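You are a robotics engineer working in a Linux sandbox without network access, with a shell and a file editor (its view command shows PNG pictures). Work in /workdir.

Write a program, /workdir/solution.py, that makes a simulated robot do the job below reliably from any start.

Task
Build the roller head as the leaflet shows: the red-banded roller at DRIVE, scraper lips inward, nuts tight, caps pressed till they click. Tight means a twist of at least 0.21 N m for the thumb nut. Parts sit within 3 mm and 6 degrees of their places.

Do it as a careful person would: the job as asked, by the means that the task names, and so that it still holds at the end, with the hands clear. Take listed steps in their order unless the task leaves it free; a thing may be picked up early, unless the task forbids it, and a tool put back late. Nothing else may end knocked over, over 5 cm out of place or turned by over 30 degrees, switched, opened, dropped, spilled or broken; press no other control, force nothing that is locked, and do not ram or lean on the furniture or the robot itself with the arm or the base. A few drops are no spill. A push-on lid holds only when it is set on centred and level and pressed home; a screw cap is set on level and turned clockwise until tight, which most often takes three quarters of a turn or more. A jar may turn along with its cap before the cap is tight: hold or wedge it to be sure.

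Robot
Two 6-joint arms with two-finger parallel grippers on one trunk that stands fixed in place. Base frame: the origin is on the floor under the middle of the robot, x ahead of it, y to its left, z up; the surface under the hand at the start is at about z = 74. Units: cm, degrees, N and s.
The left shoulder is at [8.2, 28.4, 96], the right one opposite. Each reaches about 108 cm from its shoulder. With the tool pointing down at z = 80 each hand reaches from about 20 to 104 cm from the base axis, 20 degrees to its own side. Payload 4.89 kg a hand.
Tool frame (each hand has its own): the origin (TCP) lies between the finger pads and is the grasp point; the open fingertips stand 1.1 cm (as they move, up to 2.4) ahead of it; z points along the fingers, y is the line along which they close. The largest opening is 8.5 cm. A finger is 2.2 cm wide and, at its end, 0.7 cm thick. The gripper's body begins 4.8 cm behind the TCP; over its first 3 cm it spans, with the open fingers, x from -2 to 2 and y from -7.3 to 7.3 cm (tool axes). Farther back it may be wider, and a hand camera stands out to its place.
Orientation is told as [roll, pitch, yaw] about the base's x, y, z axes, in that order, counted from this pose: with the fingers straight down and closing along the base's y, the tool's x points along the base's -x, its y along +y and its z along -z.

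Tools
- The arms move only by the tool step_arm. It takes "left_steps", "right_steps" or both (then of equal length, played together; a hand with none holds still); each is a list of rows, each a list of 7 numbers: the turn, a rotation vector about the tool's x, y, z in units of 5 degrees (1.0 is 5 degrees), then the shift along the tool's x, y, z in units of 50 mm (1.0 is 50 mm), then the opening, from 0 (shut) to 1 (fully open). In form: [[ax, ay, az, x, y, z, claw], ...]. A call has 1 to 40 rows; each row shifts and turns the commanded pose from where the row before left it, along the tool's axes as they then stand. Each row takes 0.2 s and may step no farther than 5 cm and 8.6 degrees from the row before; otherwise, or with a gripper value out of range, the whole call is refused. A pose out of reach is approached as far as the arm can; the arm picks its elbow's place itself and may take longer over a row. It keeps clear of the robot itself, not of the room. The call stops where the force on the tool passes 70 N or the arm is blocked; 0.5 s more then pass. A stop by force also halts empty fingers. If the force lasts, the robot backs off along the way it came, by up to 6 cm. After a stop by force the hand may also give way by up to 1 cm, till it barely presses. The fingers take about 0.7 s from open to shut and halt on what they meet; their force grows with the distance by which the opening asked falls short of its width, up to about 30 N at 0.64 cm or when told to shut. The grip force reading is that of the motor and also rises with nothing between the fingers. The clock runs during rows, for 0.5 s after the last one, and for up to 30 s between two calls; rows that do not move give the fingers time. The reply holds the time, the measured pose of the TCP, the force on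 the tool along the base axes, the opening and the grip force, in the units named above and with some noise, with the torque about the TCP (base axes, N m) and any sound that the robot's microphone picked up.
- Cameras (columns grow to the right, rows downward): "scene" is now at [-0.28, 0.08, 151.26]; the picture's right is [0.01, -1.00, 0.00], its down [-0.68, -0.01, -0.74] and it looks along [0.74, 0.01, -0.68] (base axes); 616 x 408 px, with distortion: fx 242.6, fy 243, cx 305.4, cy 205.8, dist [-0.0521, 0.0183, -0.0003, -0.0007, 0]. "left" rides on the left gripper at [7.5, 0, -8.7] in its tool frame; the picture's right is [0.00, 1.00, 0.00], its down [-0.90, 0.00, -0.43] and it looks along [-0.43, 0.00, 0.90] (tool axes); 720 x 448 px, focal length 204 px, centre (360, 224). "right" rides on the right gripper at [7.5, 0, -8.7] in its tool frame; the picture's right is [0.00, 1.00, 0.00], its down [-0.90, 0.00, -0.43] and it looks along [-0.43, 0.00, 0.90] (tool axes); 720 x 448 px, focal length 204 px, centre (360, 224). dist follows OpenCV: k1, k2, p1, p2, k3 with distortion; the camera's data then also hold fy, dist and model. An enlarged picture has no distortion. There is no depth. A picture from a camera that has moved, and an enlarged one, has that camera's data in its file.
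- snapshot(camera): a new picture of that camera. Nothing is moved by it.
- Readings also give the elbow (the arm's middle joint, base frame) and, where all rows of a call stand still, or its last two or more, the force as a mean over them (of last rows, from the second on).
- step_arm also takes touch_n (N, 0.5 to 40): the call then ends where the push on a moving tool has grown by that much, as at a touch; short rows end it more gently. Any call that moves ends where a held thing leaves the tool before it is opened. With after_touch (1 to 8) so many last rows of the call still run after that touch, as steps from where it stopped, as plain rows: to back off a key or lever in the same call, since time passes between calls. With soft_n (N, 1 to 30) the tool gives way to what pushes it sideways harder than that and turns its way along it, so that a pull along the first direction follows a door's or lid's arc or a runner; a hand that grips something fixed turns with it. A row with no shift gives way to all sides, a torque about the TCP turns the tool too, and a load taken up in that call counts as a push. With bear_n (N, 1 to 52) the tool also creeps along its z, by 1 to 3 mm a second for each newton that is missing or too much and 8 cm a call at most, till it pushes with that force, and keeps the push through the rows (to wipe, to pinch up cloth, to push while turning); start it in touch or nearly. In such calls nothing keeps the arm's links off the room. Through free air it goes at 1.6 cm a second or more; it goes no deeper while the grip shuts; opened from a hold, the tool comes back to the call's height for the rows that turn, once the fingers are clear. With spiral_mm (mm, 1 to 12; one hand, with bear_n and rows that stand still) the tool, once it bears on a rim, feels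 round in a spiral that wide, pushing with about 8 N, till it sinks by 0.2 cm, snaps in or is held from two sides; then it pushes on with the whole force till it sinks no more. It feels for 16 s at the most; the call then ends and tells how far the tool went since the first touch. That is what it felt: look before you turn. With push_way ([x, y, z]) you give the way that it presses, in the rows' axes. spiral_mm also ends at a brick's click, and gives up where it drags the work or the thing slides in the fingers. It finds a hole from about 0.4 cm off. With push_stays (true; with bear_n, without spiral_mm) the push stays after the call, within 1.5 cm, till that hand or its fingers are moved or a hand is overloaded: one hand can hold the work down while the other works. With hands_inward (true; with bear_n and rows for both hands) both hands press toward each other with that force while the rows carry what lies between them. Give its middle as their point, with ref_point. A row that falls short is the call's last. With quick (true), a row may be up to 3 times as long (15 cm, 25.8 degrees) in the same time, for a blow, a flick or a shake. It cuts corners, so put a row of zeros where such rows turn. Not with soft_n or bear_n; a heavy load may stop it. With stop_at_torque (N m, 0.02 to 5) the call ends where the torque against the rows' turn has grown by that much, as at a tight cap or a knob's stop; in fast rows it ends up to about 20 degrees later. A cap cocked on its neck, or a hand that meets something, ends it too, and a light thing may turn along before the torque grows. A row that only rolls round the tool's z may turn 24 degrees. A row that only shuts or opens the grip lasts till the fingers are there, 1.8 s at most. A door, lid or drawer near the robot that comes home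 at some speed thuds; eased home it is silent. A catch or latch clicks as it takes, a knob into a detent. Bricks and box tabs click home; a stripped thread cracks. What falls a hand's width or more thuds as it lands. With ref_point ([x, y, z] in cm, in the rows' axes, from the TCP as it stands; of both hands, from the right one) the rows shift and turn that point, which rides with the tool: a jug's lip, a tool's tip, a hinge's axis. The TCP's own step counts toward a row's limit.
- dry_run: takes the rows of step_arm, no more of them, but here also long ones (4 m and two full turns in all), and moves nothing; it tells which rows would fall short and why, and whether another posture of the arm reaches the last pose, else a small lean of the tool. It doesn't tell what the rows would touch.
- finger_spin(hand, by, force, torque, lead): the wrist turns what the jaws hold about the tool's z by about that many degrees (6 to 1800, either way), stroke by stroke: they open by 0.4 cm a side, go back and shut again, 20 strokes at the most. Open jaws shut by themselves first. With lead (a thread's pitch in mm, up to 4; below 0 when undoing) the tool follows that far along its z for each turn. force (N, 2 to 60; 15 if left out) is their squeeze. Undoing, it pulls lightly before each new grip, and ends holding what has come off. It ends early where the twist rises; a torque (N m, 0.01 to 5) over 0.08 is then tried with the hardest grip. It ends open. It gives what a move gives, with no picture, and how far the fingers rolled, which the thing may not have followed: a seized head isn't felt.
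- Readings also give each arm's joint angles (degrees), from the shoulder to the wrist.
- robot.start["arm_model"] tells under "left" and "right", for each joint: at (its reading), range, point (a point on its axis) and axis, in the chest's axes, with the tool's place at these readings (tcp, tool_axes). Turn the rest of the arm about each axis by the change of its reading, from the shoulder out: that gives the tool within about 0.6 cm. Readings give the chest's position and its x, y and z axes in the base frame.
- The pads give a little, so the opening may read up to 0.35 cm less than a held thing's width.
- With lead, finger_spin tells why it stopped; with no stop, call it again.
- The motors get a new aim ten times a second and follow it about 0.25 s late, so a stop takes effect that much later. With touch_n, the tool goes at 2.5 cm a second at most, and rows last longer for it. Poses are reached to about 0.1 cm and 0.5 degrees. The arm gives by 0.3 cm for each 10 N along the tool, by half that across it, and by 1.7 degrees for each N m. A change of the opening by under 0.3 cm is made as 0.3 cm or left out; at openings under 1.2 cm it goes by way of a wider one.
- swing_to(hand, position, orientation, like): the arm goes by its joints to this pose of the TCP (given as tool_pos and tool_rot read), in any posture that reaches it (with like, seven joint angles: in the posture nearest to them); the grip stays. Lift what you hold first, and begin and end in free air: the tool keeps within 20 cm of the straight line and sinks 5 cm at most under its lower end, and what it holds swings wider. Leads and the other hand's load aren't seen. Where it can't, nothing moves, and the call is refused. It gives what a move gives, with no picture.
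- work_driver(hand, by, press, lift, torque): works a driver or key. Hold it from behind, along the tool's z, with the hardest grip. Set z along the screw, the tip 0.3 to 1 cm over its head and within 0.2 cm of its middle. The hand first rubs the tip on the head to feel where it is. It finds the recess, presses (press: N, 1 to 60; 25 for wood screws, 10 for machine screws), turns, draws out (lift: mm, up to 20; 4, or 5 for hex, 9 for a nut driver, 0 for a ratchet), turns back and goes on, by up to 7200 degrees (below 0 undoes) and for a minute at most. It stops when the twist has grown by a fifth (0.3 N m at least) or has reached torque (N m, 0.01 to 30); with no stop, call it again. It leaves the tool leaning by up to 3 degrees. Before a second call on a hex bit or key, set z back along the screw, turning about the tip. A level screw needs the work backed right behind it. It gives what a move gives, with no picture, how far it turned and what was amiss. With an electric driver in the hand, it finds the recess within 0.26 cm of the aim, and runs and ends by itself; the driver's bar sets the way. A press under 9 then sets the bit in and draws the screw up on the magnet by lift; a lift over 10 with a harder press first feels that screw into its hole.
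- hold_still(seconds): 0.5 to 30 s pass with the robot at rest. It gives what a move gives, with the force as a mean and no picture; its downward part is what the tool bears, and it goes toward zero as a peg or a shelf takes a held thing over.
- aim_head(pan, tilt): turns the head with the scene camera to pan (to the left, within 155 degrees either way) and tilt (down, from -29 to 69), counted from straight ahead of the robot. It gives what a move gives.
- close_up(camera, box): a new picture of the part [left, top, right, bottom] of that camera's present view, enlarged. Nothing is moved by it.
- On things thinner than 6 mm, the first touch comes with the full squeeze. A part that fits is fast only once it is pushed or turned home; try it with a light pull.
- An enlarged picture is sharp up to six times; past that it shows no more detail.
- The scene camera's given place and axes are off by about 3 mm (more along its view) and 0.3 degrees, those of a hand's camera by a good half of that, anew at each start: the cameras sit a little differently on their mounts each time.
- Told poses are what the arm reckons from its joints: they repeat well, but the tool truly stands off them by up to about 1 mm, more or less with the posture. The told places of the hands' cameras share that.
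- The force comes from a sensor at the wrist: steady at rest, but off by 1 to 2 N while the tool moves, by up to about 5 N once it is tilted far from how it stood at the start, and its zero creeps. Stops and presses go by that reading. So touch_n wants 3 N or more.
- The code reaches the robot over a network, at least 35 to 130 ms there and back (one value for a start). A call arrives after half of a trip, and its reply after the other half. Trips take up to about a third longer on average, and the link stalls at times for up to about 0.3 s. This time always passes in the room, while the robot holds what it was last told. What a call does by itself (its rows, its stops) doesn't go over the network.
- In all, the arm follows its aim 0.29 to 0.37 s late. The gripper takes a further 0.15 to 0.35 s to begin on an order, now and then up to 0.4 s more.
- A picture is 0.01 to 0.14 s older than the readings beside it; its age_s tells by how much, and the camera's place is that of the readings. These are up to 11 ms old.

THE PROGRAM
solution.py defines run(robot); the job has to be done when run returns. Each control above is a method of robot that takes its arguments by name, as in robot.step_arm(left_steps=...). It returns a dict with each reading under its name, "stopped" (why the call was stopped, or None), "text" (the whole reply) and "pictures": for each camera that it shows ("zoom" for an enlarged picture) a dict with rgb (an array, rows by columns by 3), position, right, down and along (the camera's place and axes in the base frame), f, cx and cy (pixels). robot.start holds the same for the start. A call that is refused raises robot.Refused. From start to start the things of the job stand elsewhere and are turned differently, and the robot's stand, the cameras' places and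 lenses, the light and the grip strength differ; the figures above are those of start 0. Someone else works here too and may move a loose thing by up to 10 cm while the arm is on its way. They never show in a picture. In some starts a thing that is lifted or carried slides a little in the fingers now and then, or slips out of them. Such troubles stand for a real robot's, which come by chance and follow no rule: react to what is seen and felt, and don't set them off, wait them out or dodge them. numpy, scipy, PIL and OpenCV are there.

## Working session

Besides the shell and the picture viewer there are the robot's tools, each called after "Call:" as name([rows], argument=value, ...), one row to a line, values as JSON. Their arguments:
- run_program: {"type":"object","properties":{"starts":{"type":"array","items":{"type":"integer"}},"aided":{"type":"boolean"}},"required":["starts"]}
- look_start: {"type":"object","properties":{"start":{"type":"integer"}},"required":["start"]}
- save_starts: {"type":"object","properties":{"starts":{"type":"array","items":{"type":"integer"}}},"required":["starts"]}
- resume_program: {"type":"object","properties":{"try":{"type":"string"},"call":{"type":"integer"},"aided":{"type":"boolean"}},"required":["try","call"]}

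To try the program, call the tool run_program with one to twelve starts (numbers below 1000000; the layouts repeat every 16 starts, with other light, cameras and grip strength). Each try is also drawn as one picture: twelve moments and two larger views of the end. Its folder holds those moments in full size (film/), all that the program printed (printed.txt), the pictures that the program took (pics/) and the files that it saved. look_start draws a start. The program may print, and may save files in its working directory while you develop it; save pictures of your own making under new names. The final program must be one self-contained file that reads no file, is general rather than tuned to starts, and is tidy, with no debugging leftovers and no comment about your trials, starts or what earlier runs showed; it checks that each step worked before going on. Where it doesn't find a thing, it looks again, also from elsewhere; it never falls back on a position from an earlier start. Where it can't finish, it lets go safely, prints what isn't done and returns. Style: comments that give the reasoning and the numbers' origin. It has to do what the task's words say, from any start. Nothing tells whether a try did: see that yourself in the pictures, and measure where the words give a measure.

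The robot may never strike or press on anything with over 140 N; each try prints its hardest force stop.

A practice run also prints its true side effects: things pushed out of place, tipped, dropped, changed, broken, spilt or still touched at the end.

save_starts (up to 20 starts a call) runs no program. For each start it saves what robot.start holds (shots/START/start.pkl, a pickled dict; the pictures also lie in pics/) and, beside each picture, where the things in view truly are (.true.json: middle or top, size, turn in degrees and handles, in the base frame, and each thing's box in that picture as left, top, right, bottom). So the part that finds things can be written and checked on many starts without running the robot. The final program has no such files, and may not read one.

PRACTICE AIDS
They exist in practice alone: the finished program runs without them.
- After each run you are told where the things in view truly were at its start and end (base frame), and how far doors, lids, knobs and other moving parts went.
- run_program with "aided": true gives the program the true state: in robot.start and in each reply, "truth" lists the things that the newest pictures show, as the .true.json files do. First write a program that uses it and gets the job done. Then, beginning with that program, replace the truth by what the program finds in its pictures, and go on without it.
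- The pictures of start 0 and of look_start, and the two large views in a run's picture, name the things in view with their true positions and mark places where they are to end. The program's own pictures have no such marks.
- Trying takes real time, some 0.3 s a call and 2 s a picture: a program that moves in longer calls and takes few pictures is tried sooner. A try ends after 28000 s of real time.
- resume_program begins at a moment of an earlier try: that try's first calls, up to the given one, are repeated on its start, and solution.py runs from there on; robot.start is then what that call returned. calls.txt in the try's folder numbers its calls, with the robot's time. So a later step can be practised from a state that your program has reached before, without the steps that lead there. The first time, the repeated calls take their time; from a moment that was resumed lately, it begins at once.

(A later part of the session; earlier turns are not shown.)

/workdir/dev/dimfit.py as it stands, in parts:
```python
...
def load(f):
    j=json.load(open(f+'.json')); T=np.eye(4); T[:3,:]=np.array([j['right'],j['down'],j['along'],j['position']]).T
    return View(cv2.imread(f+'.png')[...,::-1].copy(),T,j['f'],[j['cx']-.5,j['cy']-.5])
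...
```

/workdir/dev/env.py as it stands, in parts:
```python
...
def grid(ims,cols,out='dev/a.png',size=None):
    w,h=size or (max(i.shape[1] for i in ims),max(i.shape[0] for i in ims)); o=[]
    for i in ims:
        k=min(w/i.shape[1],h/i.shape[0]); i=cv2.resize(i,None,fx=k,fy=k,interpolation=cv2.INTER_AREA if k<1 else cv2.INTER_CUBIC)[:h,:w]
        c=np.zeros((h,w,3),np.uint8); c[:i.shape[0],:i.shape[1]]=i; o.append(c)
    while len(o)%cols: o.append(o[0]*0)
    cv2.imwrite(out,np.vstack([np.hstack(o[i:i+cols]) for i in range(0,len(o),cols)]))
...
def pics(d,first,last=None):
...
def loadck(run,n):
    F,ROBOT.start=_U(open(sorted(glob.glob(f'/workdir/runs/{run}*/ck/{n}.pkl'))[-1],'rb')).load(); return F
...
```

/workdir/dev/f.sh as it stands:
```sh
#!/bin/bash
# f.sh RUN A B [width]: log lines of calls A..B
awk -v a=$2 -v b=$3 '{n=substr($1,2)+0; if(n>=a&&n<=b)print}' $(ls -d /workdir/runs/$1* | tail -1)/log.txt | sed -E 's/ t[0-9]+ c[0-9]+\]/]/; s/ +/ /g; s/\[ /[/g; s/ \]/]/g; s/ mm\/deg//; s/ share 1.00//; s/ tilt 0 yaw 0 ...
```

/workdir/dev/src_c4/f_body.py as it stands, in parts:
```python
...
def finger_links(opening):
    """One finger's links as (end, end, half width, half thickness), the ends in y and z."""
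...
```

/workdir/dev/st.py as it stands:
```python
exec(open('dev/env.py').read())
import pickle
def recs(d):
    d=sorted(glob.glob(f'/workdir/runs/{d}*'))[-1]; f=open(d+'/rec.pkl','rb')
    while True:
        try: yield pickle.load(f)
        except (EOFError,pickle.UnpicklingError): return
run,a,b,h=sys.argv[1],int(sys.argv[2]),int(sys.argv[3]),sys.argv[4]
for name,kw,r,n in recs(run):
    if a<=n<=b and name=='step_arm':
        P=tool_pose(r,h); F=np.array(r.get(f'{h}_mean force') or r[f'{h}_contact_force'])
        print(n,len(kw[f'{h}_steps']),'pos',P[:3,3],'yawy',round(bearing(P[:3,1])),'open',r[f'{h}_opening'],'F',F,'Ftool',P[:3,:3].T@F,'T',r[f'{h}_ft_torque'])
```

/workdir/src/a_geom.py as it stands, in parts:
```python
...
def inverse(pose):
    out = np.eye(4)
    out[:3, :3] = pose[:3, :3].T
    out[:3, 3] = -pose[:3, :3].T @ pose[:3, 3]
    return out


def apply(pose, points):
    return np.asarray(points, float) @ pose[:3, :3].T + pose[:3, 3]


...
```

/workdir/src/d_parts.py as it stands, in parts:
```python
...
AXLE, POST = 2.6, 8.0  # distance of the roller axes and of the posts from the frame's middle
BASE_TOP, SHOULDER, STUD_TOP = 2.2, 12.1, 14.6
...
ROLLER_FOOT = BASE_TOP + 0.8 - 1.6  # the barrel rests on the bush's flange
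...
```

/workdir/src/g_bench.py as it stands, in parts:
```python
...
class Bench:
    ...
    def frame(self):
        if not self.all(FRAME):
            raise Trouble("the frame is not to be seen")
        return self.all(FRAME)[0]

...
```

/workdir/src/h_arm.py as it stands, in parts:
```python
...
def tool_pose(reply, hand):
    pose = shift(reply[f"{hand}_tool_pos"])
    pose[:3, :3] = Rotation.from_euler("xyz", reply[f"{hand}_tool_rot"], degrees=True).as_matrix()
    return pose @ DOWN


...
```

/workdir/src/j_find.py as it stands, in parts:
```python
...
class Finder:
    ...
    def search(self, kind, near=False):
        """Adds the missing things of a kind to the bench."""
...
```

```bash
cd /workdir; export OPENBLAS_NUM_THREADS=1; cat > /tmp/w.py <<'E'
exec(open('dev/env.py').read())
def recs(d):
    d=sorted(glob.glob(f'/workdir/runs/{d}*'))[-1]; f=open(d+'/rec.pkl','rb')
    while True:
        try: yield pickle.load(f)
        except (EOFError,pickle.UnpicklingError): return
for run,a,b,h in (('019_start55',176,184,'left'),('019_start61',142,166,'left')):
    F0=None
    for name,kw,r,n in recs(run):
        if a<=n<=b and name=='step_arm':
            P=tool_pose(r,h); F=np.array(r[f'{h}_contact_force']); T=np.array(r[f'{h}_ft_torque'])
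            if F0 is None: F0,T0=F,T
            f,t=P[:3,:3].T@(F-F0),P[:3,:3].T@(T-T0)
            p=np.cross(f,t)/(f@f+1e-9)*100
            print(n,'z %.2f'%P[2,3],'F',F-F0,'f',f,'t',t,'line pt',p if f@f>9 else '',(r['stopped'] or '')[:60])
E
python /tmp/w.py; python - <<'E'
exec(open('/workdir/dev/env.py').read())
grid(pics('019_start55',[170,171,174,186,187])+pics('019_start61',[135,136,139,168,169]),3,'/workdir/dev/a.png',(600,375))
E
```

```text
176 z 87.47 F [0. 0. 0.] f [0. 0. 0.] t [0. 0. 0.] line pt  
177 z 85.27 F [-1.5 -1.   1. ] f [ 1.38  1.52 -0.16] t [ 0.2  -0.09 -0.  ] line pt  stopped in row 12 (left hand): the force on the tool changed
178 z 85.29 F [-1.  -0.2  0.3] f [ 0.33  1.   -0.12] t [ 0.18 -0.05  0.01] line pt  
179 z 85.25 F [-2.3 -0.8  8.5] f [ 5.98  2.3  -6.09] t [ 0.23 -0.32 -0.03] line pt [-2.56 -1.56 -3.1 ] 
180 z 85.23 F [-0.2 -1.   1.2] f [ 1.53  0.22 -0.29] t [ 0.09 -0.11 -0.01] line pt  stopped in row 2 (left hand): the force on the tool changed 
181 z 85.24 F [ 0.8 -2.   0.9] f [ 2.13 -0.75  0.6 ] t [ 0.   -0.15 -0.01] line pt  
182 z 84.61 F [-1.   0.3  3. ] f [ 1.58  1.   -2.57] t [0.19 0.04 0.02] line pt [ 1.21 -5.05 -1.23] stopped in row 2 (left hand): it sank and bears again, or is
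183 z 84.61 F [-2.  -0.5  7.6] f [ 5.01  2.   -5.74] t [ 0.17 -0.17 -0.03] line pt [-1.67 -1.37 -1.93] 
184 z 84.61 F [-0.9 -1.   6.5] f [ 4.74  0.9  -4.56] t [0.21 0.19 0.01] line pt [ 1.99 -2.22  1.63] 
142 z 85.90 F [0. 0. 0.] f [0. 0. 0.] t [0. 0. 0.] line pt  
143 z 85.92 F [ 0.4 -0.2  0.6] f [-0.7  -0.26  0.  ] t [-0.05  0.12  0.02] line pt  
144 z 85.32 F [-0.8 -0.1  0.3] f [ 0.16  0.03 -0.85] t [-0.04  0.02  0.03] line pt  stopped in row 5 (left hand): the force on the tool changed 
145 z 85.35 F [-2.6  0.4  0.1] f [ 1.2  0.8 -2.2] t [ 0.02 -0.02 -0.  ] line pt  
146 z 85.37 F [-0.9 -1.7  0.5] f [ 0.16 -1.54 -1.25] t [-0.07  0.02  0.03] line pt  
147 z 85.37 F [-0.4 -0.8  0.7] f [-0.34 -0.73 -0.81] t [-0.04  0.08  0.01] line pt  
148 z 85.31 F [-1.  -0.9  0. ] f [ 0.58 -0.74 -0.97] t [-0.11  0.01  0.02] line pt  stopped in row 4 (left hand): the force on the tool changed 
149 z 85.36 F [-3.5 -0.2  0.6] f [ 1.27  0.34 -3.3 ] t [ 0.   -0.07 -0.  ] line pt [-1.85  0.   -0.71] 
150 z 85.36 F [-1.6 -0.6 -0.2] f [ 1.03 -0.35 -1.33] t [-0.04 -0.06 -0.03] line pt  
151 z 85.39 F [-0.6 -0.1  0.6] f [-0.2  -0.   -0.83] t [-0.02  0.01 -0.02] line pt  
152 z 85.33 F [-0.6  0.3  0. ] f [ 0.28  0.39 -0.47] t [-0.01  0.03 -0.01] line pt  stopped in row 3 (left hand): the force on the tool changed 
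153 z 85.37 F [ 0.1 -0.2 -0.1] f [ 0.05 -0.21  0.11] t [-0.02  0.03 -0.01] line pt  
154 z 85.28 F [-0.7 -0.1 10.4] f [-8.52  0.02 -6.01] t [-0.03  0.46 -0.02] line pt [ 2.52  0.03 -3.57] 
155 z 85.20 F [-1.6 -0.5  2.7] f [-1.44 -0.25 -2.82] t [-0.08  0.11 -0.01] line pt [ 2.97  2.12 -1.7 ] stopped in row 4 (left hand): the force on the tool changed 
156 z 85.23 F [-2.9 -0.1  2.8] f [-0.92  0.37 -3.91] t [-0.05  0.03 -0.05] line pt [ 0.68  0.98 -0.07] 
157 z 85.23 F [-2.9  0.4  2.6] f [-0.78  0.87 -3.74] t [ 0.01  0.05 -0.04] line pt [ 0.92 -0.55 -0.32] 
158 z 85.23 F [-2.8  0.2  2.7] f [-0.9   0.65 -3.73] t [-0.01  0.05 -0.03] line pt [ 1.19  0.15 -0.26] 
159 z 85.22 F [-0.1  0.   2.6] f [-2.18  0.03 -1.43] t [-0.03  0.14 -0.01] line pt  stopped in row 3 (left hand): the force on the tool changed 
160 z 85.22 F [ 0.2 -0.2  0.2] f [-0.26 -0.23  0.04] t [-0.06  0.05 -0.  ] line pt  
161 z 84.66 F [ 0.5 -0.6  1.9] f [-1.84 -0.67 -0.63] t [-0.05 -0.06 -0.01] line pt  stopped in row 2 (left hand): it sank and bears again, or is
162 z 84.66 F [ 0.7 -0.7  2. ] f [-2.02 -0.79 -0.53] t [-0.08  0.02 -0.01] line pt  stopped in row 3 (left hand): the force on the tool changed 
163 z 84.66 F [0.  0.  0.3] f [-0.26 -0.   -0.16] t [-0.01 -0.01  0.  ] line pt  
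164 z 83.09 F [-0.9  0.2  0.1] f [ 0.37  0.27 -0.81] t [-0.03 -0.04 -0.03] line pt  stopped in row 2 (left hand): it sank and bears again, or is
165 z 83.09 F [-0.1  0.   7. ] f [-5.94  0.05 -3.7 ] t [-0.09  0.17  0.03] line pt [ 1.32  1.07 -2.11] 
166 z 83.09 F [-0.4  0.3  6.7] f [-5.54  0.37 -3.79] t [-0.05  0.08  0.01] line pt [ 0.66  0.57 -0.91] 
```

View /workdir/dev/a.png

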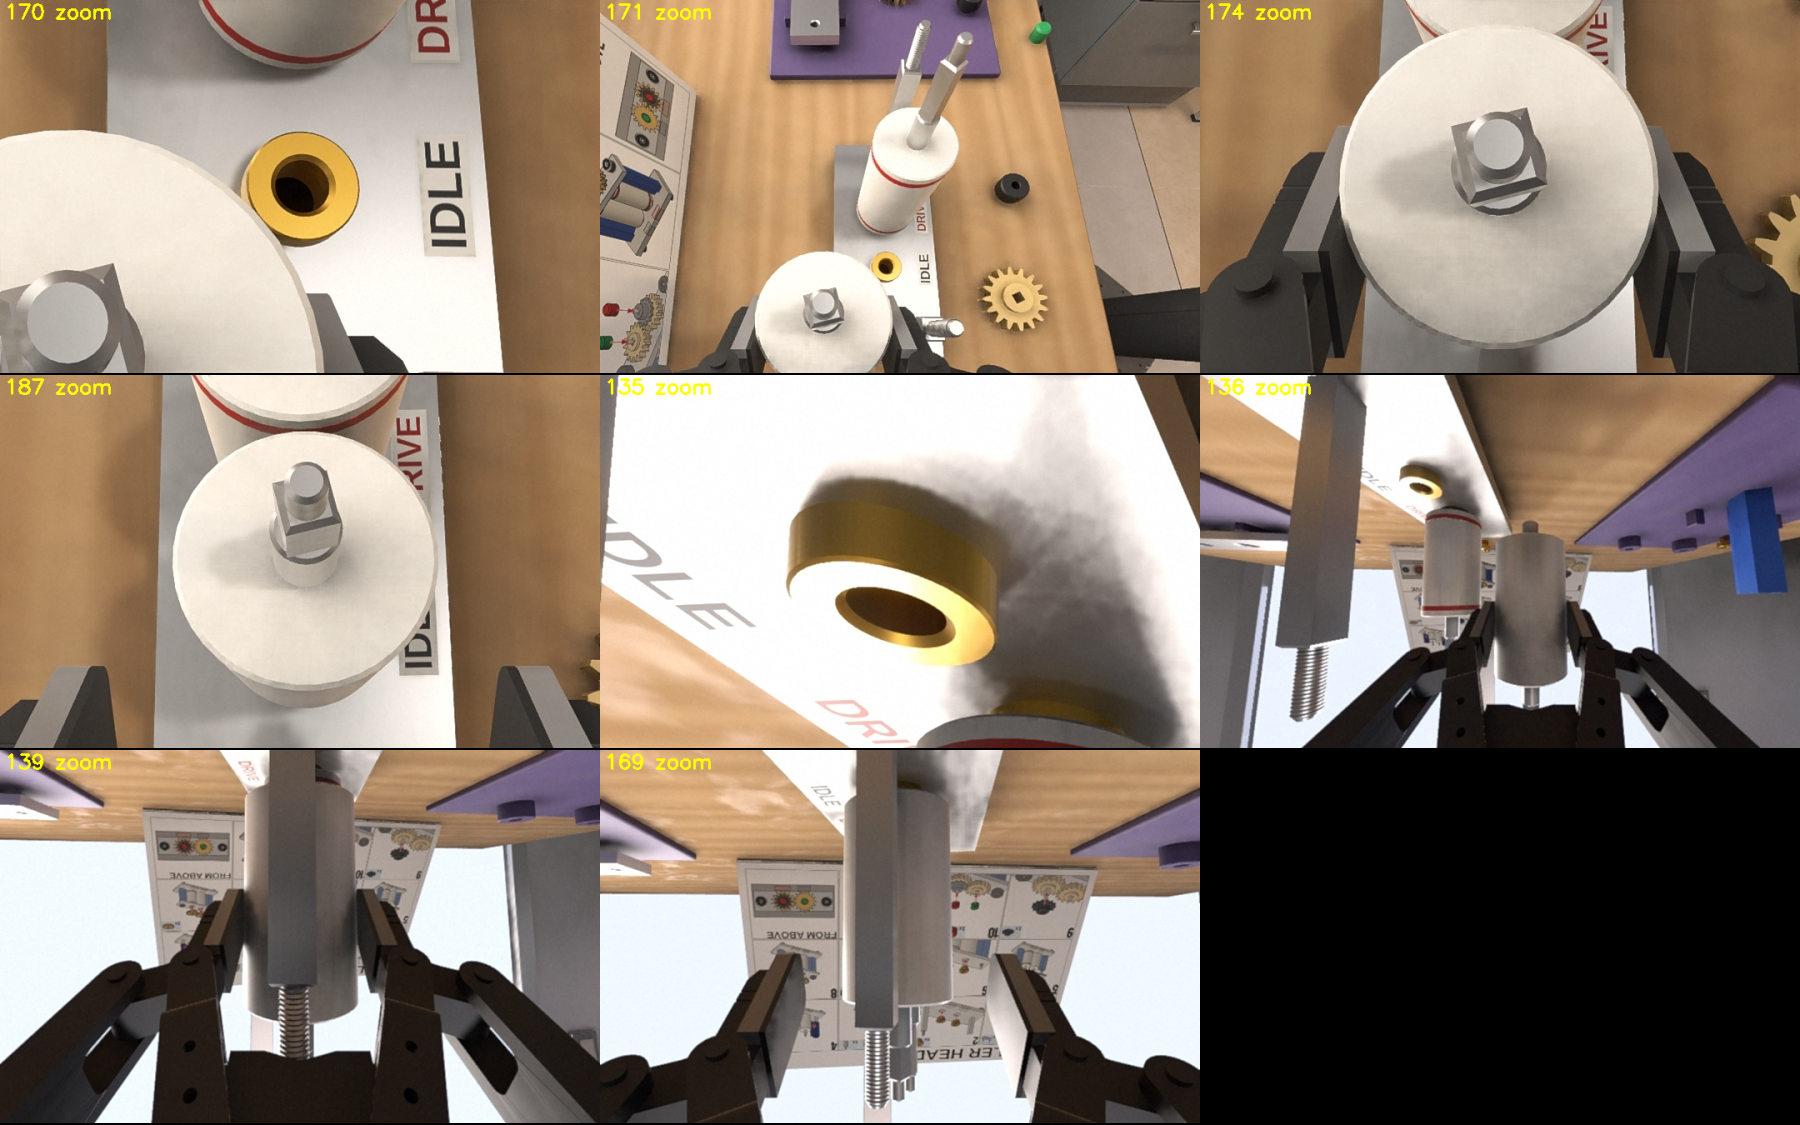

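```bash
cd /workdir; export OPENBLAS_NUM_THREADS=1; cat > /tmp/w.py <<'E'
exec(open('dev/env.py').read())
def recs(d):
    d=sorted(glob.glob(f'/workdir/runs/{d}*'))[-1]; f=open(d+'/rec.pkl','rb')
    while True:
        try: yield pickle.load(f)
        except (EOFError,pickle.UnpicklingError): return
for run,ck,ns,h in (('019_start55',188,(178,181,182,184),'left'),('019_start61',170,(145,156,161,164),'left')):
    F=loadck(run,ck); fr=F.bench.frame.pose
    for name,kw,r,n in recs(run):
        if n in ns:
            P=tool_pose(r,h)
            print(n,'open',r[f'{h}_opening'],'stud top in tool',apply(inverse(P)@fr,[-POST,0,STUD_TOP]),'up in tool',P[2,:3],'idle top',apply(inverse(P)@fr,[-AXLE,0,ROLLER_FOOT+15]),'drive top',apply(inverse(P)@fr,[AXLE,0,ROLLER_FOOT+16.4]))
print(finger_links(5.0))
E
python /tmp/w.py
```

```text
178 open 4.96 stud top in tool [-1.35 -0.1  -5.52] up in tool [ 0.64 -0.   -0.77] idle top [ 3.95 -0.02 -3.44] drive top [ 8.84  0.05 -1.18]
181 open 4.96 stud top in tool [-1.35 -0.08 -5.56] up in tool [ 0.64 -0.   -0.77] idle top [ 3.95 -0.02 -3.5 ] drive top [ 8.85  0.04 -1.26]
182 open 4.91 stud top in tool [-1.32 -0.01 -6.11] up in tool [ 0.61  0.   -0.79] idle top [ 4.06 -0.05 -4.26] drive top [ 9.04 -0.09 -2.2 ]
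184 open 4.91 stud top in tool [-1.33 -0.02 -6.12] up in tool [ 0.61 -0.   -0.79] idle top [ 4.06 -0.07 -4.26] drive top [ 9.03 -0.11 -2.21]
145 open 4.91 stud top in tool [-1.08 -0.22 -4.49] up in tool [-0.86  0.   -0.51] idle top [-5.38  0.06 -0.78] drive top [-9.25  0.32  2.96]
156 open 4.91 stud top in tool [-1.21 -0.31 -4.48] up in tool [-0.86  0.   -0.52] idle top [-5.53 -0.05 -0.79] drive top [-9.4   0.19  2.94]
161 open 4.91 stud top in tool [-1.76 -0.41 -4.65] up in tool [-0.86 -0.   -0.52] idle top [-6.09 -0.07 -0.97] drive top [-9.98  0.27  2.74]
164 open 4.91 stud top in tool [-3.12 -0.51 -5.45] up in tool [-0.86  0.01 -0.52] idle top [-7.43  0.17 -1.79] drive top [-11.29   0.82   1.91]
[((3.25, np.float64(-2.3335805184605576)), (1.3, -7.75), 1.95, 0.65), ((3.25, np.float64(-2.3335805184605576)), (5.05, np.float64(-2.983580518460557)), 1.35, 0.75), ((5.05, np.float64(-2.983580518460557)), (5.911764705882353, -7.711764705882352), 1.35, 0.8), ((5.911764705882353, -7.711764705882352), (3.1, -8.4), 1.35, 0.9)]
```

```bash
cd /workdir; grep -l "slipped out" runs/*/log.txt; grep -h -B3 -A1 "slipped out" runs/01[89]*/log.txt | cut -c1-200; grep -h "HEARD" runs/01[89]*/log.txt | grep -v snap | cut -c1-150; python dev/st.py 019_start51 68 76 left; python dev/st.py 019_start51 68 76 right 2>&1 | tail -5
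```

```text
runs/018_start32/log.txt
runs/019_start51/log.txt
[205 t377 c27]   at [ 0.56 -0.74  0.54 -0.2  -0.   -0.3 ]
[206 t379 c27]   gripped 5.4 5.4 [0.37 0.49 0.2 ] 26.5
[208 t381 c27]     measure plate score 0.80 share 0.92 mm/deg [ 0.58  0.28 -0.36  0.04  0.63 -0.08]
[210 t385 c27] TROUBLE the plate slipped out of the fingers
[220 t395 c27]     frame frame [83.5   3.63 75.48] tilt 0 yaw -93 score 0.80 share 0.53 colour 0.65 worth 42.0 [-0.05 -0.03  0.02]
--
[70 t117 c15]   at [ 0.21 -0.06 -0.19 -0.02  0.08  0.17]
[71 t118 c15]   gripped 2.55 2.6 [-0.16  0.66  0.41] 33.8
[73 t120 c15]     measure bush score 0.77 share 0.79 mm/deg [ 0.18 -0.    0.22  0.09 -0.42  0.  ]
[75 t124 c15] TROUBLE the bush slipped out of the fingers 
[85 t133 c16]     frame frame [ 80.65 -12.77  75.36] tilt 0 yaw -176 score 0.64 share 1.00 colour 0.81 worth 61.2 [-0.09  0.01 -0.07]
71 1 pos [64.34 -0.97 77.53] yawy 120 open 2.55 F [-0.16  0.66  0.41] Ftool [-0.19  0.65 -0.41] T [-0.09, 0.0, 0.02]
72 9 pos [64.34 -0.98 80.53] yawy 120 open 2.55 F [-0.1   0.14 -0.64] Ftool [0.01 0.17 0.64] T [-0.04, -0.02, -0.01]
74 9 pos [ 81.53 -10.85  82.03] yawy 138 open 0.0 F [ 0.4   0.44 -0.67] Ftool [-0.6  -0.01  0.67] T [-0.04, 0.04, 0.02]
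75 4 pos [ 81.53 -10.85  82.  ] yawy 138 open 0.0 F [ 0.32  0.33 -0.29] Ftool [-0.46 -0.02  0.29] T [-0.06, 0.04, 0.02]
76 16 pos [ 81.51 -10.84  90.03] yawy 138 open 0.0 F [ 0.1  0.1 -0.3] Ftool [-0.14 -0.01  0.3 ] T [-0.03, 0.01, 0.0]Traceback (most recent call last):
  File "/workdir/dev/st.py", line 12, in <module>
    print(n,len(kw[f'{h}_steps']),'pos',P[:3,3],'yawy',round(bearing(P[:3,1])),'open',r[f'{h}_opening'],'F',F,'Ftool',P[:3,:3].T@F,'T',r[f'{h}_ft_torque'])
                ~~^^^^^^^^^^^^^^
KeyError: 'left_steps'
```

```bash
cd /workdir; dev/f.sh 019_start61 500 560 150 | grep -v -e settle -e review | head -40; dev/f.sh 019_start61 560 1100 130 | grep -e MOVE -e TROUBLE -e STROKES -e tight -e 'put down' -e ' seat ' -e replan
```

```text
[503] twists [0.06 0.23 0.18 0.14 0.15 0.12 0.18 0.26 0.23 0.28 0.28 0.32 0.35]
[506] tight [np.float64(0.2799817417809226), np.float64(0.3199711432799654), np.float64(0.3500170856331074)] 0.0948473979112805
[507] CHECKPOINT
[507] TROUBLE no way to take the nut 
[517] frame frame [87. 9.57 75.36] tilt 0 yaw 12 score 0.67 colour 0.76 worth 116.3 [0.1 0.04 0.02]
[517] nut [80.5 -48.52 75.4] tilt 90 yaw -61 score 0.12 colour 0.92 worth -5.4
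[517] nut [84.46 -49.74 75.43] tilt 88 yaw 164 score 0.11 colour 1.00 worth -6.2
[517] nut [94.58 -49.74 75.42] tilt 89 yaw 173 score 0.12 colour 1.00 worth -6.0
[517] nut [94.58 -49.74 75.42] tilt 89 yaw 173 score 0.12 colour 1.00 worth -6.0
[517] nut [97.74 -49.75 75.42] tilt 89 yaw 173 score 0.10 colour 1.00 worth -6.3
[517] nut [103.82 -49.76 75.41] tilt 89 yaw 168 score 0.11 colour 1.00 worth -6.3
[517] nut [110.24 -49.82 75.41] tilt 89 yaw 64 score 0.20 colour 1.00 worth -1.6
[517] nut [120.18 -49.74 75.34] tilt 94 yaw 81 score 0.38 colour 0.67 worth 0.6
[517] nut [110.24 -49.82 75.41] tilt 89 yaw 64 score 0.20 colour 1.00 worth -1.6
[518] CHECKPOINT
[526] frame frame [87. 9.58 75.35] tilt 0 yaw 12 score 0.65 colour 0.76 worth 116.9 [0.1 0.04 0.02]
[526] nut [80.58 -48.54 75.39] tilt 91 yaw -97 score 0.11 colour 0.91 worth -5.5
[526] nut [86.39 -49.7 75.47] tilt 86 yaw 170 score 0.11 colour 1.00 worth -6.2
[526] nut [92.85 -49.76 75.39] tilt 90 yaw -9 score 0.10 colour 1.00 worth -6.3
[526] nut [95.3 -49.72 75.45] tilt 87 yaw 172 score 0.11 colour 1.00 worth -6.0
[526] nut [95.3 -49.8 75.34] tilt 94 yaw -6 score 0.11 colour 1.00 worth -6.3
[526] nut [104. -49.75 75.45] tilt 87 yaw 171 score 0.11 colour 1.00 worth -6.1
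[526] nut [110.04 -49.62 75.5] tilt 84 yaw 66 score 0.21 colour 1.00 worth -3.4
[526] nut [120.18 -49.74 75.34] tilt 94 yaw 81 score 0.38 colour 0.67 worth 0.5
[526] nut [113.19 -49.91 75.42] tilt 89 yaw -113 score 0.18 colour 1.00 worth -2.5
[529] None
[529] None
[529] nut [85.44 11.53 78.14] tilt 99 yaw -106 score 0.29 share 0.31 colour 0.96 worth -0.7
[529] nut [89.7 14.11 77.] tilt 89 yaw 100 score 0.27 colour 0.84 worth -0.8
[529] None
[529] nut [85.44 11.52 78.13] tilt 100 yaw -106 score 0.29 share 0.31 colour 0.95 worth -0.7
[529] None
[529] nut [79.09 7.87 88.07] score 0.63 share 0.65 colour 0.95 worth 4.2
[529] nut [90.83 11.83 77.44] tilt 98 yaw -89 score 0.72 share 0.13 colour 0.15 worth 0.7
[531] nut [77.9 3.73 77.78] tilt 101 yaw 13 score 0.23 colour 0.73 worth -2.8
[531] None
[531] None
[531] nut [83.72 6.84 77.7] tilt 15 yaw 1 score 0.25 share 0.63 colour 0.79 worth -1.5
[531] None
[531] None
[567] seat nut at the DRIVE end [-1.01 0.69 9.08] False
[568] STROKES left 19.999999999999993 0.08999999999999996 [32 -32]
[916] tight [np.float64(0.2993595657466947), np.float64(0.30866339266800474), np.float64(0.3805837661007072)] 0.1695948206271254
[917] MOVE gear left gear at the IDLE end 1.7 lean 9
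[944] seat gear at the IDLE end [-0.07 -0.03 -0.07] True
[945] MOVE gear right gear at the DRIVE end 7.4 lean 30
[948] TROUBLE the gear is no longer where it was 
[961] MOVE gear right gear at the DRIVE end 7.2 lean 30
[963] TROUBLE the gear is no longer where it was 
[976] MOVE gear right gear at the DRIVE end 7.2 lean 30
[978] TROUBLE the gear is no longer where it was 
[991] MOVE gear right gear at the DRIVE end 7.2 lean 30
[993] TROUBLE the gear is no longer where it was 
[1006] MOVE gear right gear at the DRIVE end 7.2 lean 30
[1034] seat gear at the DRIVE end [-0.22 -0.42 0.72] True
[1035] MOVE sprocket left sprocket at the DRIVE end 2.4 lean 20
[1061] seat sprocket at the DRIVE end [0.13 -0.09 -0.15] True
[1062] MOVE red cap right None 3.4 lean 5
[1080] put down 0.0 [0.38 -0.65 0.27 0.1 -0.14 0.09] [0.52 -0.04 1.11]
[1087] MOVE red cap left red cap at the DRIVE end 1.9 lean 10
```

```bash
cd /workdir; dev/f.sh 019_start61 0 567 150 | grep -e ' nut ' -e CHECKPOINT -e MOVE| grep -v -E 'score 0\.[0-3]' | awk '{n=substr($1,2)+0; if ((n<60 || n>505) || /review nut/) print}' | grep -v -e 'measure nut' | head -50; dev/f.sh 019_start61 945 1010 150 | grep -e gear | head -24
```

```text
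[30] CHECKPOINT
[32] nut [81.94 7.16 77.6] tilt 90 yaw -78 score 0.40 share 0.64 colour 0.02 worth 0.4
[32] nut [92.21 11.19 79.33] tilt 90 yaw 108 score 0.51 colour 0.83 worth 1.6
[32] nut [79.33 7.27 77.68] tilt 90 yaw -115 score 0.50 share 0.11 colour 0.33 worth 0.6
[33] CHECKPOINT
[33] MOVE bush left bush at the IDLE end 1.0 lean 0
[95] review nut [128.47 -5.19 74.88] score 0.60 share 0.74 colour 0.73 worth 4.7 moved [36.26 -16.38 -4.45]
[325] review nut [76.5 -2.18 74.91] tilt 0 yaw -0 score 0.78 colour 0.42 worth 11.1 moved [-0.08 0.07 -0.11]
[330] review nut [76.53 -2.28 74.93] tilt 0 yaw -0 score 0.70 colour 0.83 worth 7.9 moved [-0.05 -0.03 -0.08]
[332] review nut [76.48 -2.25 74.87] tilt 0 yaw -0 score 0.74 colour 0.57 worth 10.6 moved [-0.05 0.04 -0.06]
[366] review nut [76.46 -2.27 74.91] tilt 0 yaw -0 score 0.76 colour 0.83 worth 10.3 moved [-0.01 -0.03 0.04]
[507] CHECKPOINT
[507] TROUBLE no way to take the nut 
[518] CHECKPOINT
[529] nut [79.09 7.87 88.07] score 0.63 share 0.65 colour 0.95 worth 4.2
[529] nut [90.83 11.83 77.44] tilt 98 yaw -89 score 0.72 share 0.13 colour 0.15 worth 0.7
[535] nut [86.42 9.34 77.2] tilt 95 yaw 38 score 0.56 share 0.12 colour 0.93 worth 0.8
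[537] nut [82.48 9.33 77.14] tilt 78 yaw -20 score 0.47 share 0.27 colour 0.39 worth 0.9
[537] nut [87.6 9.3 77.88] tilt 74 yaw 3 score 0.60 share 0.16 colour 0.92 worth 0.7
[537] nut [91.7 10.41 77.54] tilt 90 yaw -119 score 0.52 share 0.30 colour 0.35 worth 0.7
[539] nut [81.98 -19.74 75.73] score 0.74 share 0.92 colour 0.88 worth 9.2
[539] nut [81.98 -19.74 75.73] score 0.74 share 0.92 colour 0.88 worth 9.2
[539] nut [81.98 -19.74 75.73] score 0.74 share 0.92 colour 0.88 worth 9.2
[539] MOVE nut left nut at the DRIVE end 2.9 lean 20
[542] review nut [81.95 -19.71 75.68] tilt 0 yaw -0 score 0.68 colour 0.78 worth 8.6 moved [-0.03 0.03 -0.04]
[567] seat nut at the DRIVE end [-1.01 0.69 9.08] False
[945] MOVE gear right gear at the DRIVE end 7.4 lean 30
[948] review gear [94.08 -23.11 75.46] tilt 0 yaw 76 score 0.74 colour 0.18 worth 18.2 moved [0.05 -0.07 0.06]
[948] gear [94.08 -23.11 75.46] tilt 0 yaw 76 score 0.74 colour 0.18 worth 18.1
[948] TROUBLE the gear is no longer where it was 
[957] gear [93.87 -23.02 75.36] tilt 0 yaw 76 score 0.75 colour 0.80 worth 18.6
[957] gear [93.87 -23.02 75.36] tilt 0 yaw 76 score 0.75 colour 0.80 worth 18.6
[960] review gear [94.17 -23.15 75.45] tilt 0 yaw 76 score 0.86 colour 0.76 worth 23.5 moved [0.3 -0.13 0.08]
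[961] MOVE gear right gear at the DRIVE end 7.2 lean 30
[963] review gear [94.07 -23.1 75.43] tilt 0 yaw 76 score 0.79 colour 0.27 worth 20.3 moved [-0.1 0.05 -0.01]
[963] gear [94.07 -23.09 75.43] tilt 0 yaw 76 score 0.79 colour 0.27 worth 20.3
[963] TROUBLE the gear is no longer where it was 
[972] gear [93.87 -23.02 75.36] tilt 0 yaw 76 score 0.75 colour 0.78 worth 18.6
[972] gear [93.87 -23.02 75.36] tilt 0 yaw 76 score 0.75 colour 0.78 worth 18.6
[975] review gear [94.16 -23.1 75.42] tilt 0 yaw 76 score 0.83 colour 0.82 worth 22.2 moved [0.29 -0.09 0.06]
[976] MOVE gear right gear at the DRIVE end 7.2 lean 30
[978] review gear [94.11 -23.12 75.45] tilt 0 yaw 76 score 0.79 colour 0.29 worth 20.2 moved [-0.06 -0.02 0.02]
[978] gear [94.11 -23.12 75.45] tilt 0 yaw 76 score 0.79 colour 0.29 worth 20.2
[978] TROUBLE the gear is no longer where it was 
[987] gear [93.87 -23.02 75.36] tilt 0 yaw 76 score 0.75 colour 0.79 worth 18.7
[987] gear [93.87 -23.02 75.36] tilt 0 yaw 76 score 0.75 colour 0.79 worth 18.7
[990] review gear [94.11 -23.08 75.43] tilt 0 yaw 76 score 0.85 colour 0.41 worth 23.3 moved [0.24 -0.07 0.07]
[991] MOVE gear right gear at the DRIVE end 7.2 lean 30
[993] review gear [94.1 -23.09 75.46] tilt 0 yaw 76 score 0.77 colour 0.20 worth 19.8 moved [-0.01 -0.01 0.03]
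[993] gear [94.1 -23.09 75.46] tilt 0 yaw 76 score 0.77 colour 0.20 worth 19.8
```

```bash
cd /workdir; cat > /tmp/stat.py <<'E'
import re,glob,collections,numpy as np
np.set_printoptions(precision=2,suppress=True,linewidth=200)
R=collections.defaultdict(list);S=[]
for f in glob.glob('runs/01[89]*/log.txt'):
    for l in open(f):
        m=re.search(r'\[(\d+) .*?\]\s+(review )?([a-z ]+) \[([^\]]*)\] tilt (\S+) yaw \S+ score (\S+) share (\S+) colour (\S+) worth (\S+)( moved \[([^\]]*)\])?',l)
        if not m: continue
        k=m[3]; v=[float(m[i]) for i in (6,7,8,9)]
        if m[2]:
            d=np.linalg.norm([float(x) for x in m[11].split()])
            R[k].append(v+[d])
            if (v[0]<0.6 or v[2]<0.4 or d>1.2) and k!='frame frame': S.append((f[5:16],m[1],'R',k,m[4].split(),m[5],v,round(d,1)))
        elif v[0]>0.42 and v[1]>0.3 and v[2]>0.3 and v[0]<0.6 and 'mat' not in k and 'leaf' not in k and 'frame' not in k: S.append((f[5:16],m[1],'S',k,m[4].split(),m[5],v))
for k,v in R.items():
    v=np.array(v); g=v[v[:,4]<0.6]
    print(k,len(g),'score',np.quantile(g[:,0],[0,.05,.5]),'colour',np.quantile(g[:,2],[0,.05,.5]),'worth',np.quantile(g[:,3],[0,.05,.5]))
print(len(S))
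for s in S[:90]: print(*[' '.join(map(str,x)) if isinstance(x,list) else x for x in s])
E
python /tmp/stat.py
```

```text
bush 295 score [0.53 0.65 0.74] colour [0.46 0.64 0.94] worth [ 4.2   8.71 11.8 ]
plate 76 score [0.45 0.81 0.83] colour [0.74 0.9  0.96] worth [ 7.3 29.9 45.7]
drive roller 52 score [0.7  0.72 0.77] colour [0.   0.   0.83] worth [32.5  33.25 39.75]
idle roller 102 score [0.55 0.58 0.74] colour [0.79 0.92 0.99] worth [10.3  12.51 30.2 ]
scraper 169 score [0.65 0.67 0.85] colour [0.36 0.84 0.99] worth [ 8.7  11.58 25.3 ]
gear 255 score [0.49 0.7  0.78] colour [0.18 0.66 0.81] worth [ 6.7  16.24 19.9 ]
sprocket 129 score [0.5  0.62 0.72] colour [0.38 0.65 0.79] worth [ 5.7   9.34 13.8 ]
nut 212 score [0.55 0.64 0.76] colour [0.42 0.49 0.78] worth [ 5.2  7.3 10.6]
red cap 128 score [0.7  0.74 0.8 ] colour [0.35 0.54 0.85] worth [4.2  5.94 6.55]
green cap 139 score [0.62 0.71 0.84] colour [0.6  0.61 0.96] worth [2.   5.07 7.2 ]
81
018_start44 36 R bush 73.01 19.55 74.76 82 0.06 1.0 0.0 -6.9 1.5
018_start44 155 R idle roller 101.43 43.79 80.2 0 0.55 1.0 0.99 10.3 0.6
018_start44 220 R idle roller 101.25 43.77 80.18 0 0.57 1.0 0.99 11.6 0.5
018_start44 283 R idle roller 101.21 43.71 80.18 0 0.58 1.0 0.98 12.5 0.5
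018_start44 471 R idle roller 100.72 43.81 80.18 0 0.58 1.0 0.98 11.9 0.6
018_start44 533 R idle roller 100.72 43.68 80.18 0 0.58 1.0 0.98 11.7 0.5
018_start44 596 R idle roller 100.52 43.75 80.19 0 0.56 1.0 0.99 11.3 0.6
019_start61 12 S plate 101.65 -24.65 76.31 0 0.56 1.0 0.98 19.8
019_start61 12 S bush 104.99 11.03 75.08 0 0.56 0.57 0.9 3.1
019_start61 32 R idle roller 81.75 28.67 77.38 90 0.83 0.77 0.0 26.9 12.8
019_start61 32 S nut 92.21 11.19 79.33 90 0.51 1.0 0.83 1.6
019_start61 95 R idle roller 81.85 28.68 77.21 90 0.73 0.84 0.94 23.4 12.8
019_start61 95 R bush 96.23 51.69 75.66 3 0.57 1.0 0.82 5.5 1.2
019_start61 95 R bush 102.43 12.34 74.91 170 0.67 0.68 0.65 3.4 2.7
019_start61 95 R nut 128.47 -5.19 74.88 0 0.6 0.74 0.73 4.7 40.0
019_start61 95 S idle roller 93.67 31.51 76.79 90 0.45 0.8 0.9 4.4
019_start61 95 S idle roller 96.58 30.96 76.5 96 0.43 0.49 0.85 1.6
019_start61 95 S nut 87.67 34.49 76.71 90 0.48 0.84 0.49 1.2
019_start61 123 R nut 87.49 36.83 76.63 88 0.1 1.0 0.0 -3.0 2.3
019_start61 205 R bush 104.76 11.46 75.31 99 0.56 0.3 0.77 1.8 2.5
019_start61 262 S nut 89.38 7.63 77.53 95 0.53 0.56 0.71 1.2
019_start61 267 R nut 88.25 8.46 77.32 88 0.36 0.69 0.62 0.4 4.4
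019_start61 334 S nut 90.5 8.05 76.38 108 0.43 0.56 0.65 -0.7
019_start61 337 S nut 108.23 -48.84 75.41 90 0.46 0.85 0.66 3.5
019_start61 517 R nut 110.26 -49.83 75.41 89 0.21 1.0 1.0 -1.6 2.3
019_start61 539 R gear 94. -23.2 75.4 0 0.49 1.0 0.21 6.7 0.2
019_start61 920 R sprocket 76.12 -24.25 74.43 0 0.59 1.0 0.79 8.5 0.1
019_start61 948 R gear 94.08 -23.11 75.46 0 0.74 1.0 0.18 18.2 0.1
019_start61 960 R sprocket 76.12 -24.34 74.49 0 0.74 0.77 0.38 11.6 0.1
019_start61 963 R gear 94.07 -23.1 75.43 0 0.79 1.0 0.27 20.3 0.1
019_start61 978 R gear 94.11 -23.12 75.45 0 0.79 1.0 0.29 20.2 0.1
019_start61 993 R gear 94.1 -23.09 75.46 0 0.77 1.0 0.2 19.8 0.0
019_start61 1008 R gear 94.13 -23.12 75.45 0 0.8 1.0 0.39 20.7 0.0
019_start61 1039 R red cap 91.05 -30.13 75.02 5 0.54 1.0 0.61 3.3 1.1
019_start61 1091 R red cap 77.08 -15.17 74.55 3 0.83 1.0 0.35 7.1 0.2
019_start53 466 R nut 70.15 -18.73 75.74 0 0.55 1.0 0.93 5.3 0.1
019_start48 12 S plate 137.69 -25.39 74.3 56 0.51 1.0 1.0 11.6
019_start48 290 R bush 72.2 45.37 75.42 83 0.2 1.0 0.0 -2.0 3.7
019_start48 327 R nut 75.39 -5. 74.94 0 0.59 1.0 0.88 6.1 0.1
018_start32 220 R plate 93.48 -10.46 74.51 0 0.61 0.67 0.76 16.7 3.5
018_start32 223 R plate 93.16 -11.62 74.3 14 0.53 1.0 0.7 8.7 1.2
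018_start32 234 R plate 93.62 -9.76 74.31 10 0.61 0.69 0.84 16.3 1.9
018_start32 237 R plate 92.86 -9.7 74.92 9 0.44 1.0 0.57 8.0 1.0
018_start32 240 R plate 92.78 -11.23 75.24 8 0.5 0.84 0.68 8.4 1.6
018_start32 244 R plate 92.77 -11.25 75.2 8 0.45 1.0 0.74 7.7 0.0
018_start32 275 R plate 92.81 -11.28 75.52 9 0.47 1.0 0.7 4.1 1.4
018_start32 278 R plate 92.76 -11.31 75.16 9 0.45 1.0 0.76 7.3 0.4
018_start32 309 R plate 92.69 -16.42 75.98 8 0.88 0.74 1.0 26.8 5.1
018_start34 115 R drive roller 84.52 9.85 76.41 90 0.74 1.0 0.0 38.8 0.1
018_start34 138 R drive roller 84.53 9.83 76.39 90 0.73 1.0 0.0 38.7 0.0
018_start34 161 R drive roller 84.51 9.83 76.39 90 0.72 1.0 0.0 38.1 0.1
018_start34 184 R drive roller 84.51 9.85 76.4 90 0.73 1.0 0.0 38.3 0.0
018_start34 207 R drive roller 84.52 9.83 76.39 90 0.73 1.0 0.0 38.7 0.1
018_start34 230 R drive roller 84.5 9.86 76.42 90 0.73 1.0 0.0 39.8 0.0
018_start34 253 R drive roller 84.48 9.84 76.39 90 0.73 1.0 0.0 39.3 0.0
018_start34 276 R drive roller 84.5 9.84 76.39 90 0.73 1.0 0.0 38.1 0.0
018_start34 299 R drive roller 84.52 9.85 76.39 90 0.74 1.0 0.0 39.6 0.1
018_start34 322 R drive roller 84.5 9.83 76.4 90 0.73 1.0 0.0 39.1 0.0
018_start34 345 R drive roller 84.49 9.82 76.4 90 0.74 1.0 0.0 39.8 0.0
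018_start34 368 R drive roller 84.51 9.84 76.39 90 0.73 1.0 0.0 39.5 0.0
018_start34 391 R drive roller 84.5 9.84 76.39 90 0.72 1.0 0.0 38.0 0.0
018_start34 414 R drive roller 84.49 9.85 76.39 90 0.73 1.0 0.0 38.7 0.1
018_start34 437 R drive roller 84.51 9.85 76.39 90 0.74 1.0 0.0 39.6 0.0
018_start34 460 R drive roller 84.49 9.84 76.41 90 0.73 1.0 0.0 38.8 0.0
018_start36 86 R bush 87.05 31.03 75.86 0 0.74 1.0 0.94 11.5 1.4
018_start36 190 R plate 88.73 -39.5 76.32 1 0.88 1.0 0.97 47.8 1.6
019_start62 61 R sprocket 91.53 -17.22 74.49 0 0.54 0.74 0.92 5.7 0.1
019_start62 89 R bush 90.61 37.31 74.7 180 0.59 1.0 0.99 6.2 0.2
019_start62 205 R sprocket 91.43 -16.76 74.18 2 0.5 1.0 0.74 5.7 0.6
019_start62 278 R bush 72.03 42.42 75.29 90 0.59 1.0 0.99 6.5 0.1
019_start55 36 R bush 61.44 13.17 74.8 99 0.12 1.0 0.0 -5.8 2.8
019_start51 12 S plate 102.34 -10.89 74.48 17 0.54 0.91 0.76 15.4
019_start51 284 R scraper 69.51 -5.04 78.79 0 0.91 1.0 0.36 32.9 0.0
019_start51 318 R sprocket 83.81 -55.31 74.46 0 0.57 1.0 0.77 8.6 0.1
018_start46 12 S bush 91.05 37.15 74.71 180 0.56 0.8 0.78 4.9
018_start46 12 S bush 91.05 37.15 74.71 180 0.56 0.8 0.78 4.9
018_start46 160 R bush 90.75 37.28 74.7 180 0.59 1.0 0.91 7.4 0.1
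018_start46 193 R sprocket 91.46 -17.22 74.44 0 0.54 1.0 0.72 6.7 0.1
018_start46 268 R bush 72.27 42.16 75.3 90 0.53 1.0 1.0 4.2 0.4
018_start46 271 R bush 72.26 42.16 75.28 90 0.59 1.0 1.0 6.6 0.0
018_start46 545 R gear 83.59 -34.98 75.37 0 0.65 1.0 0.27 13.9 0.2
```

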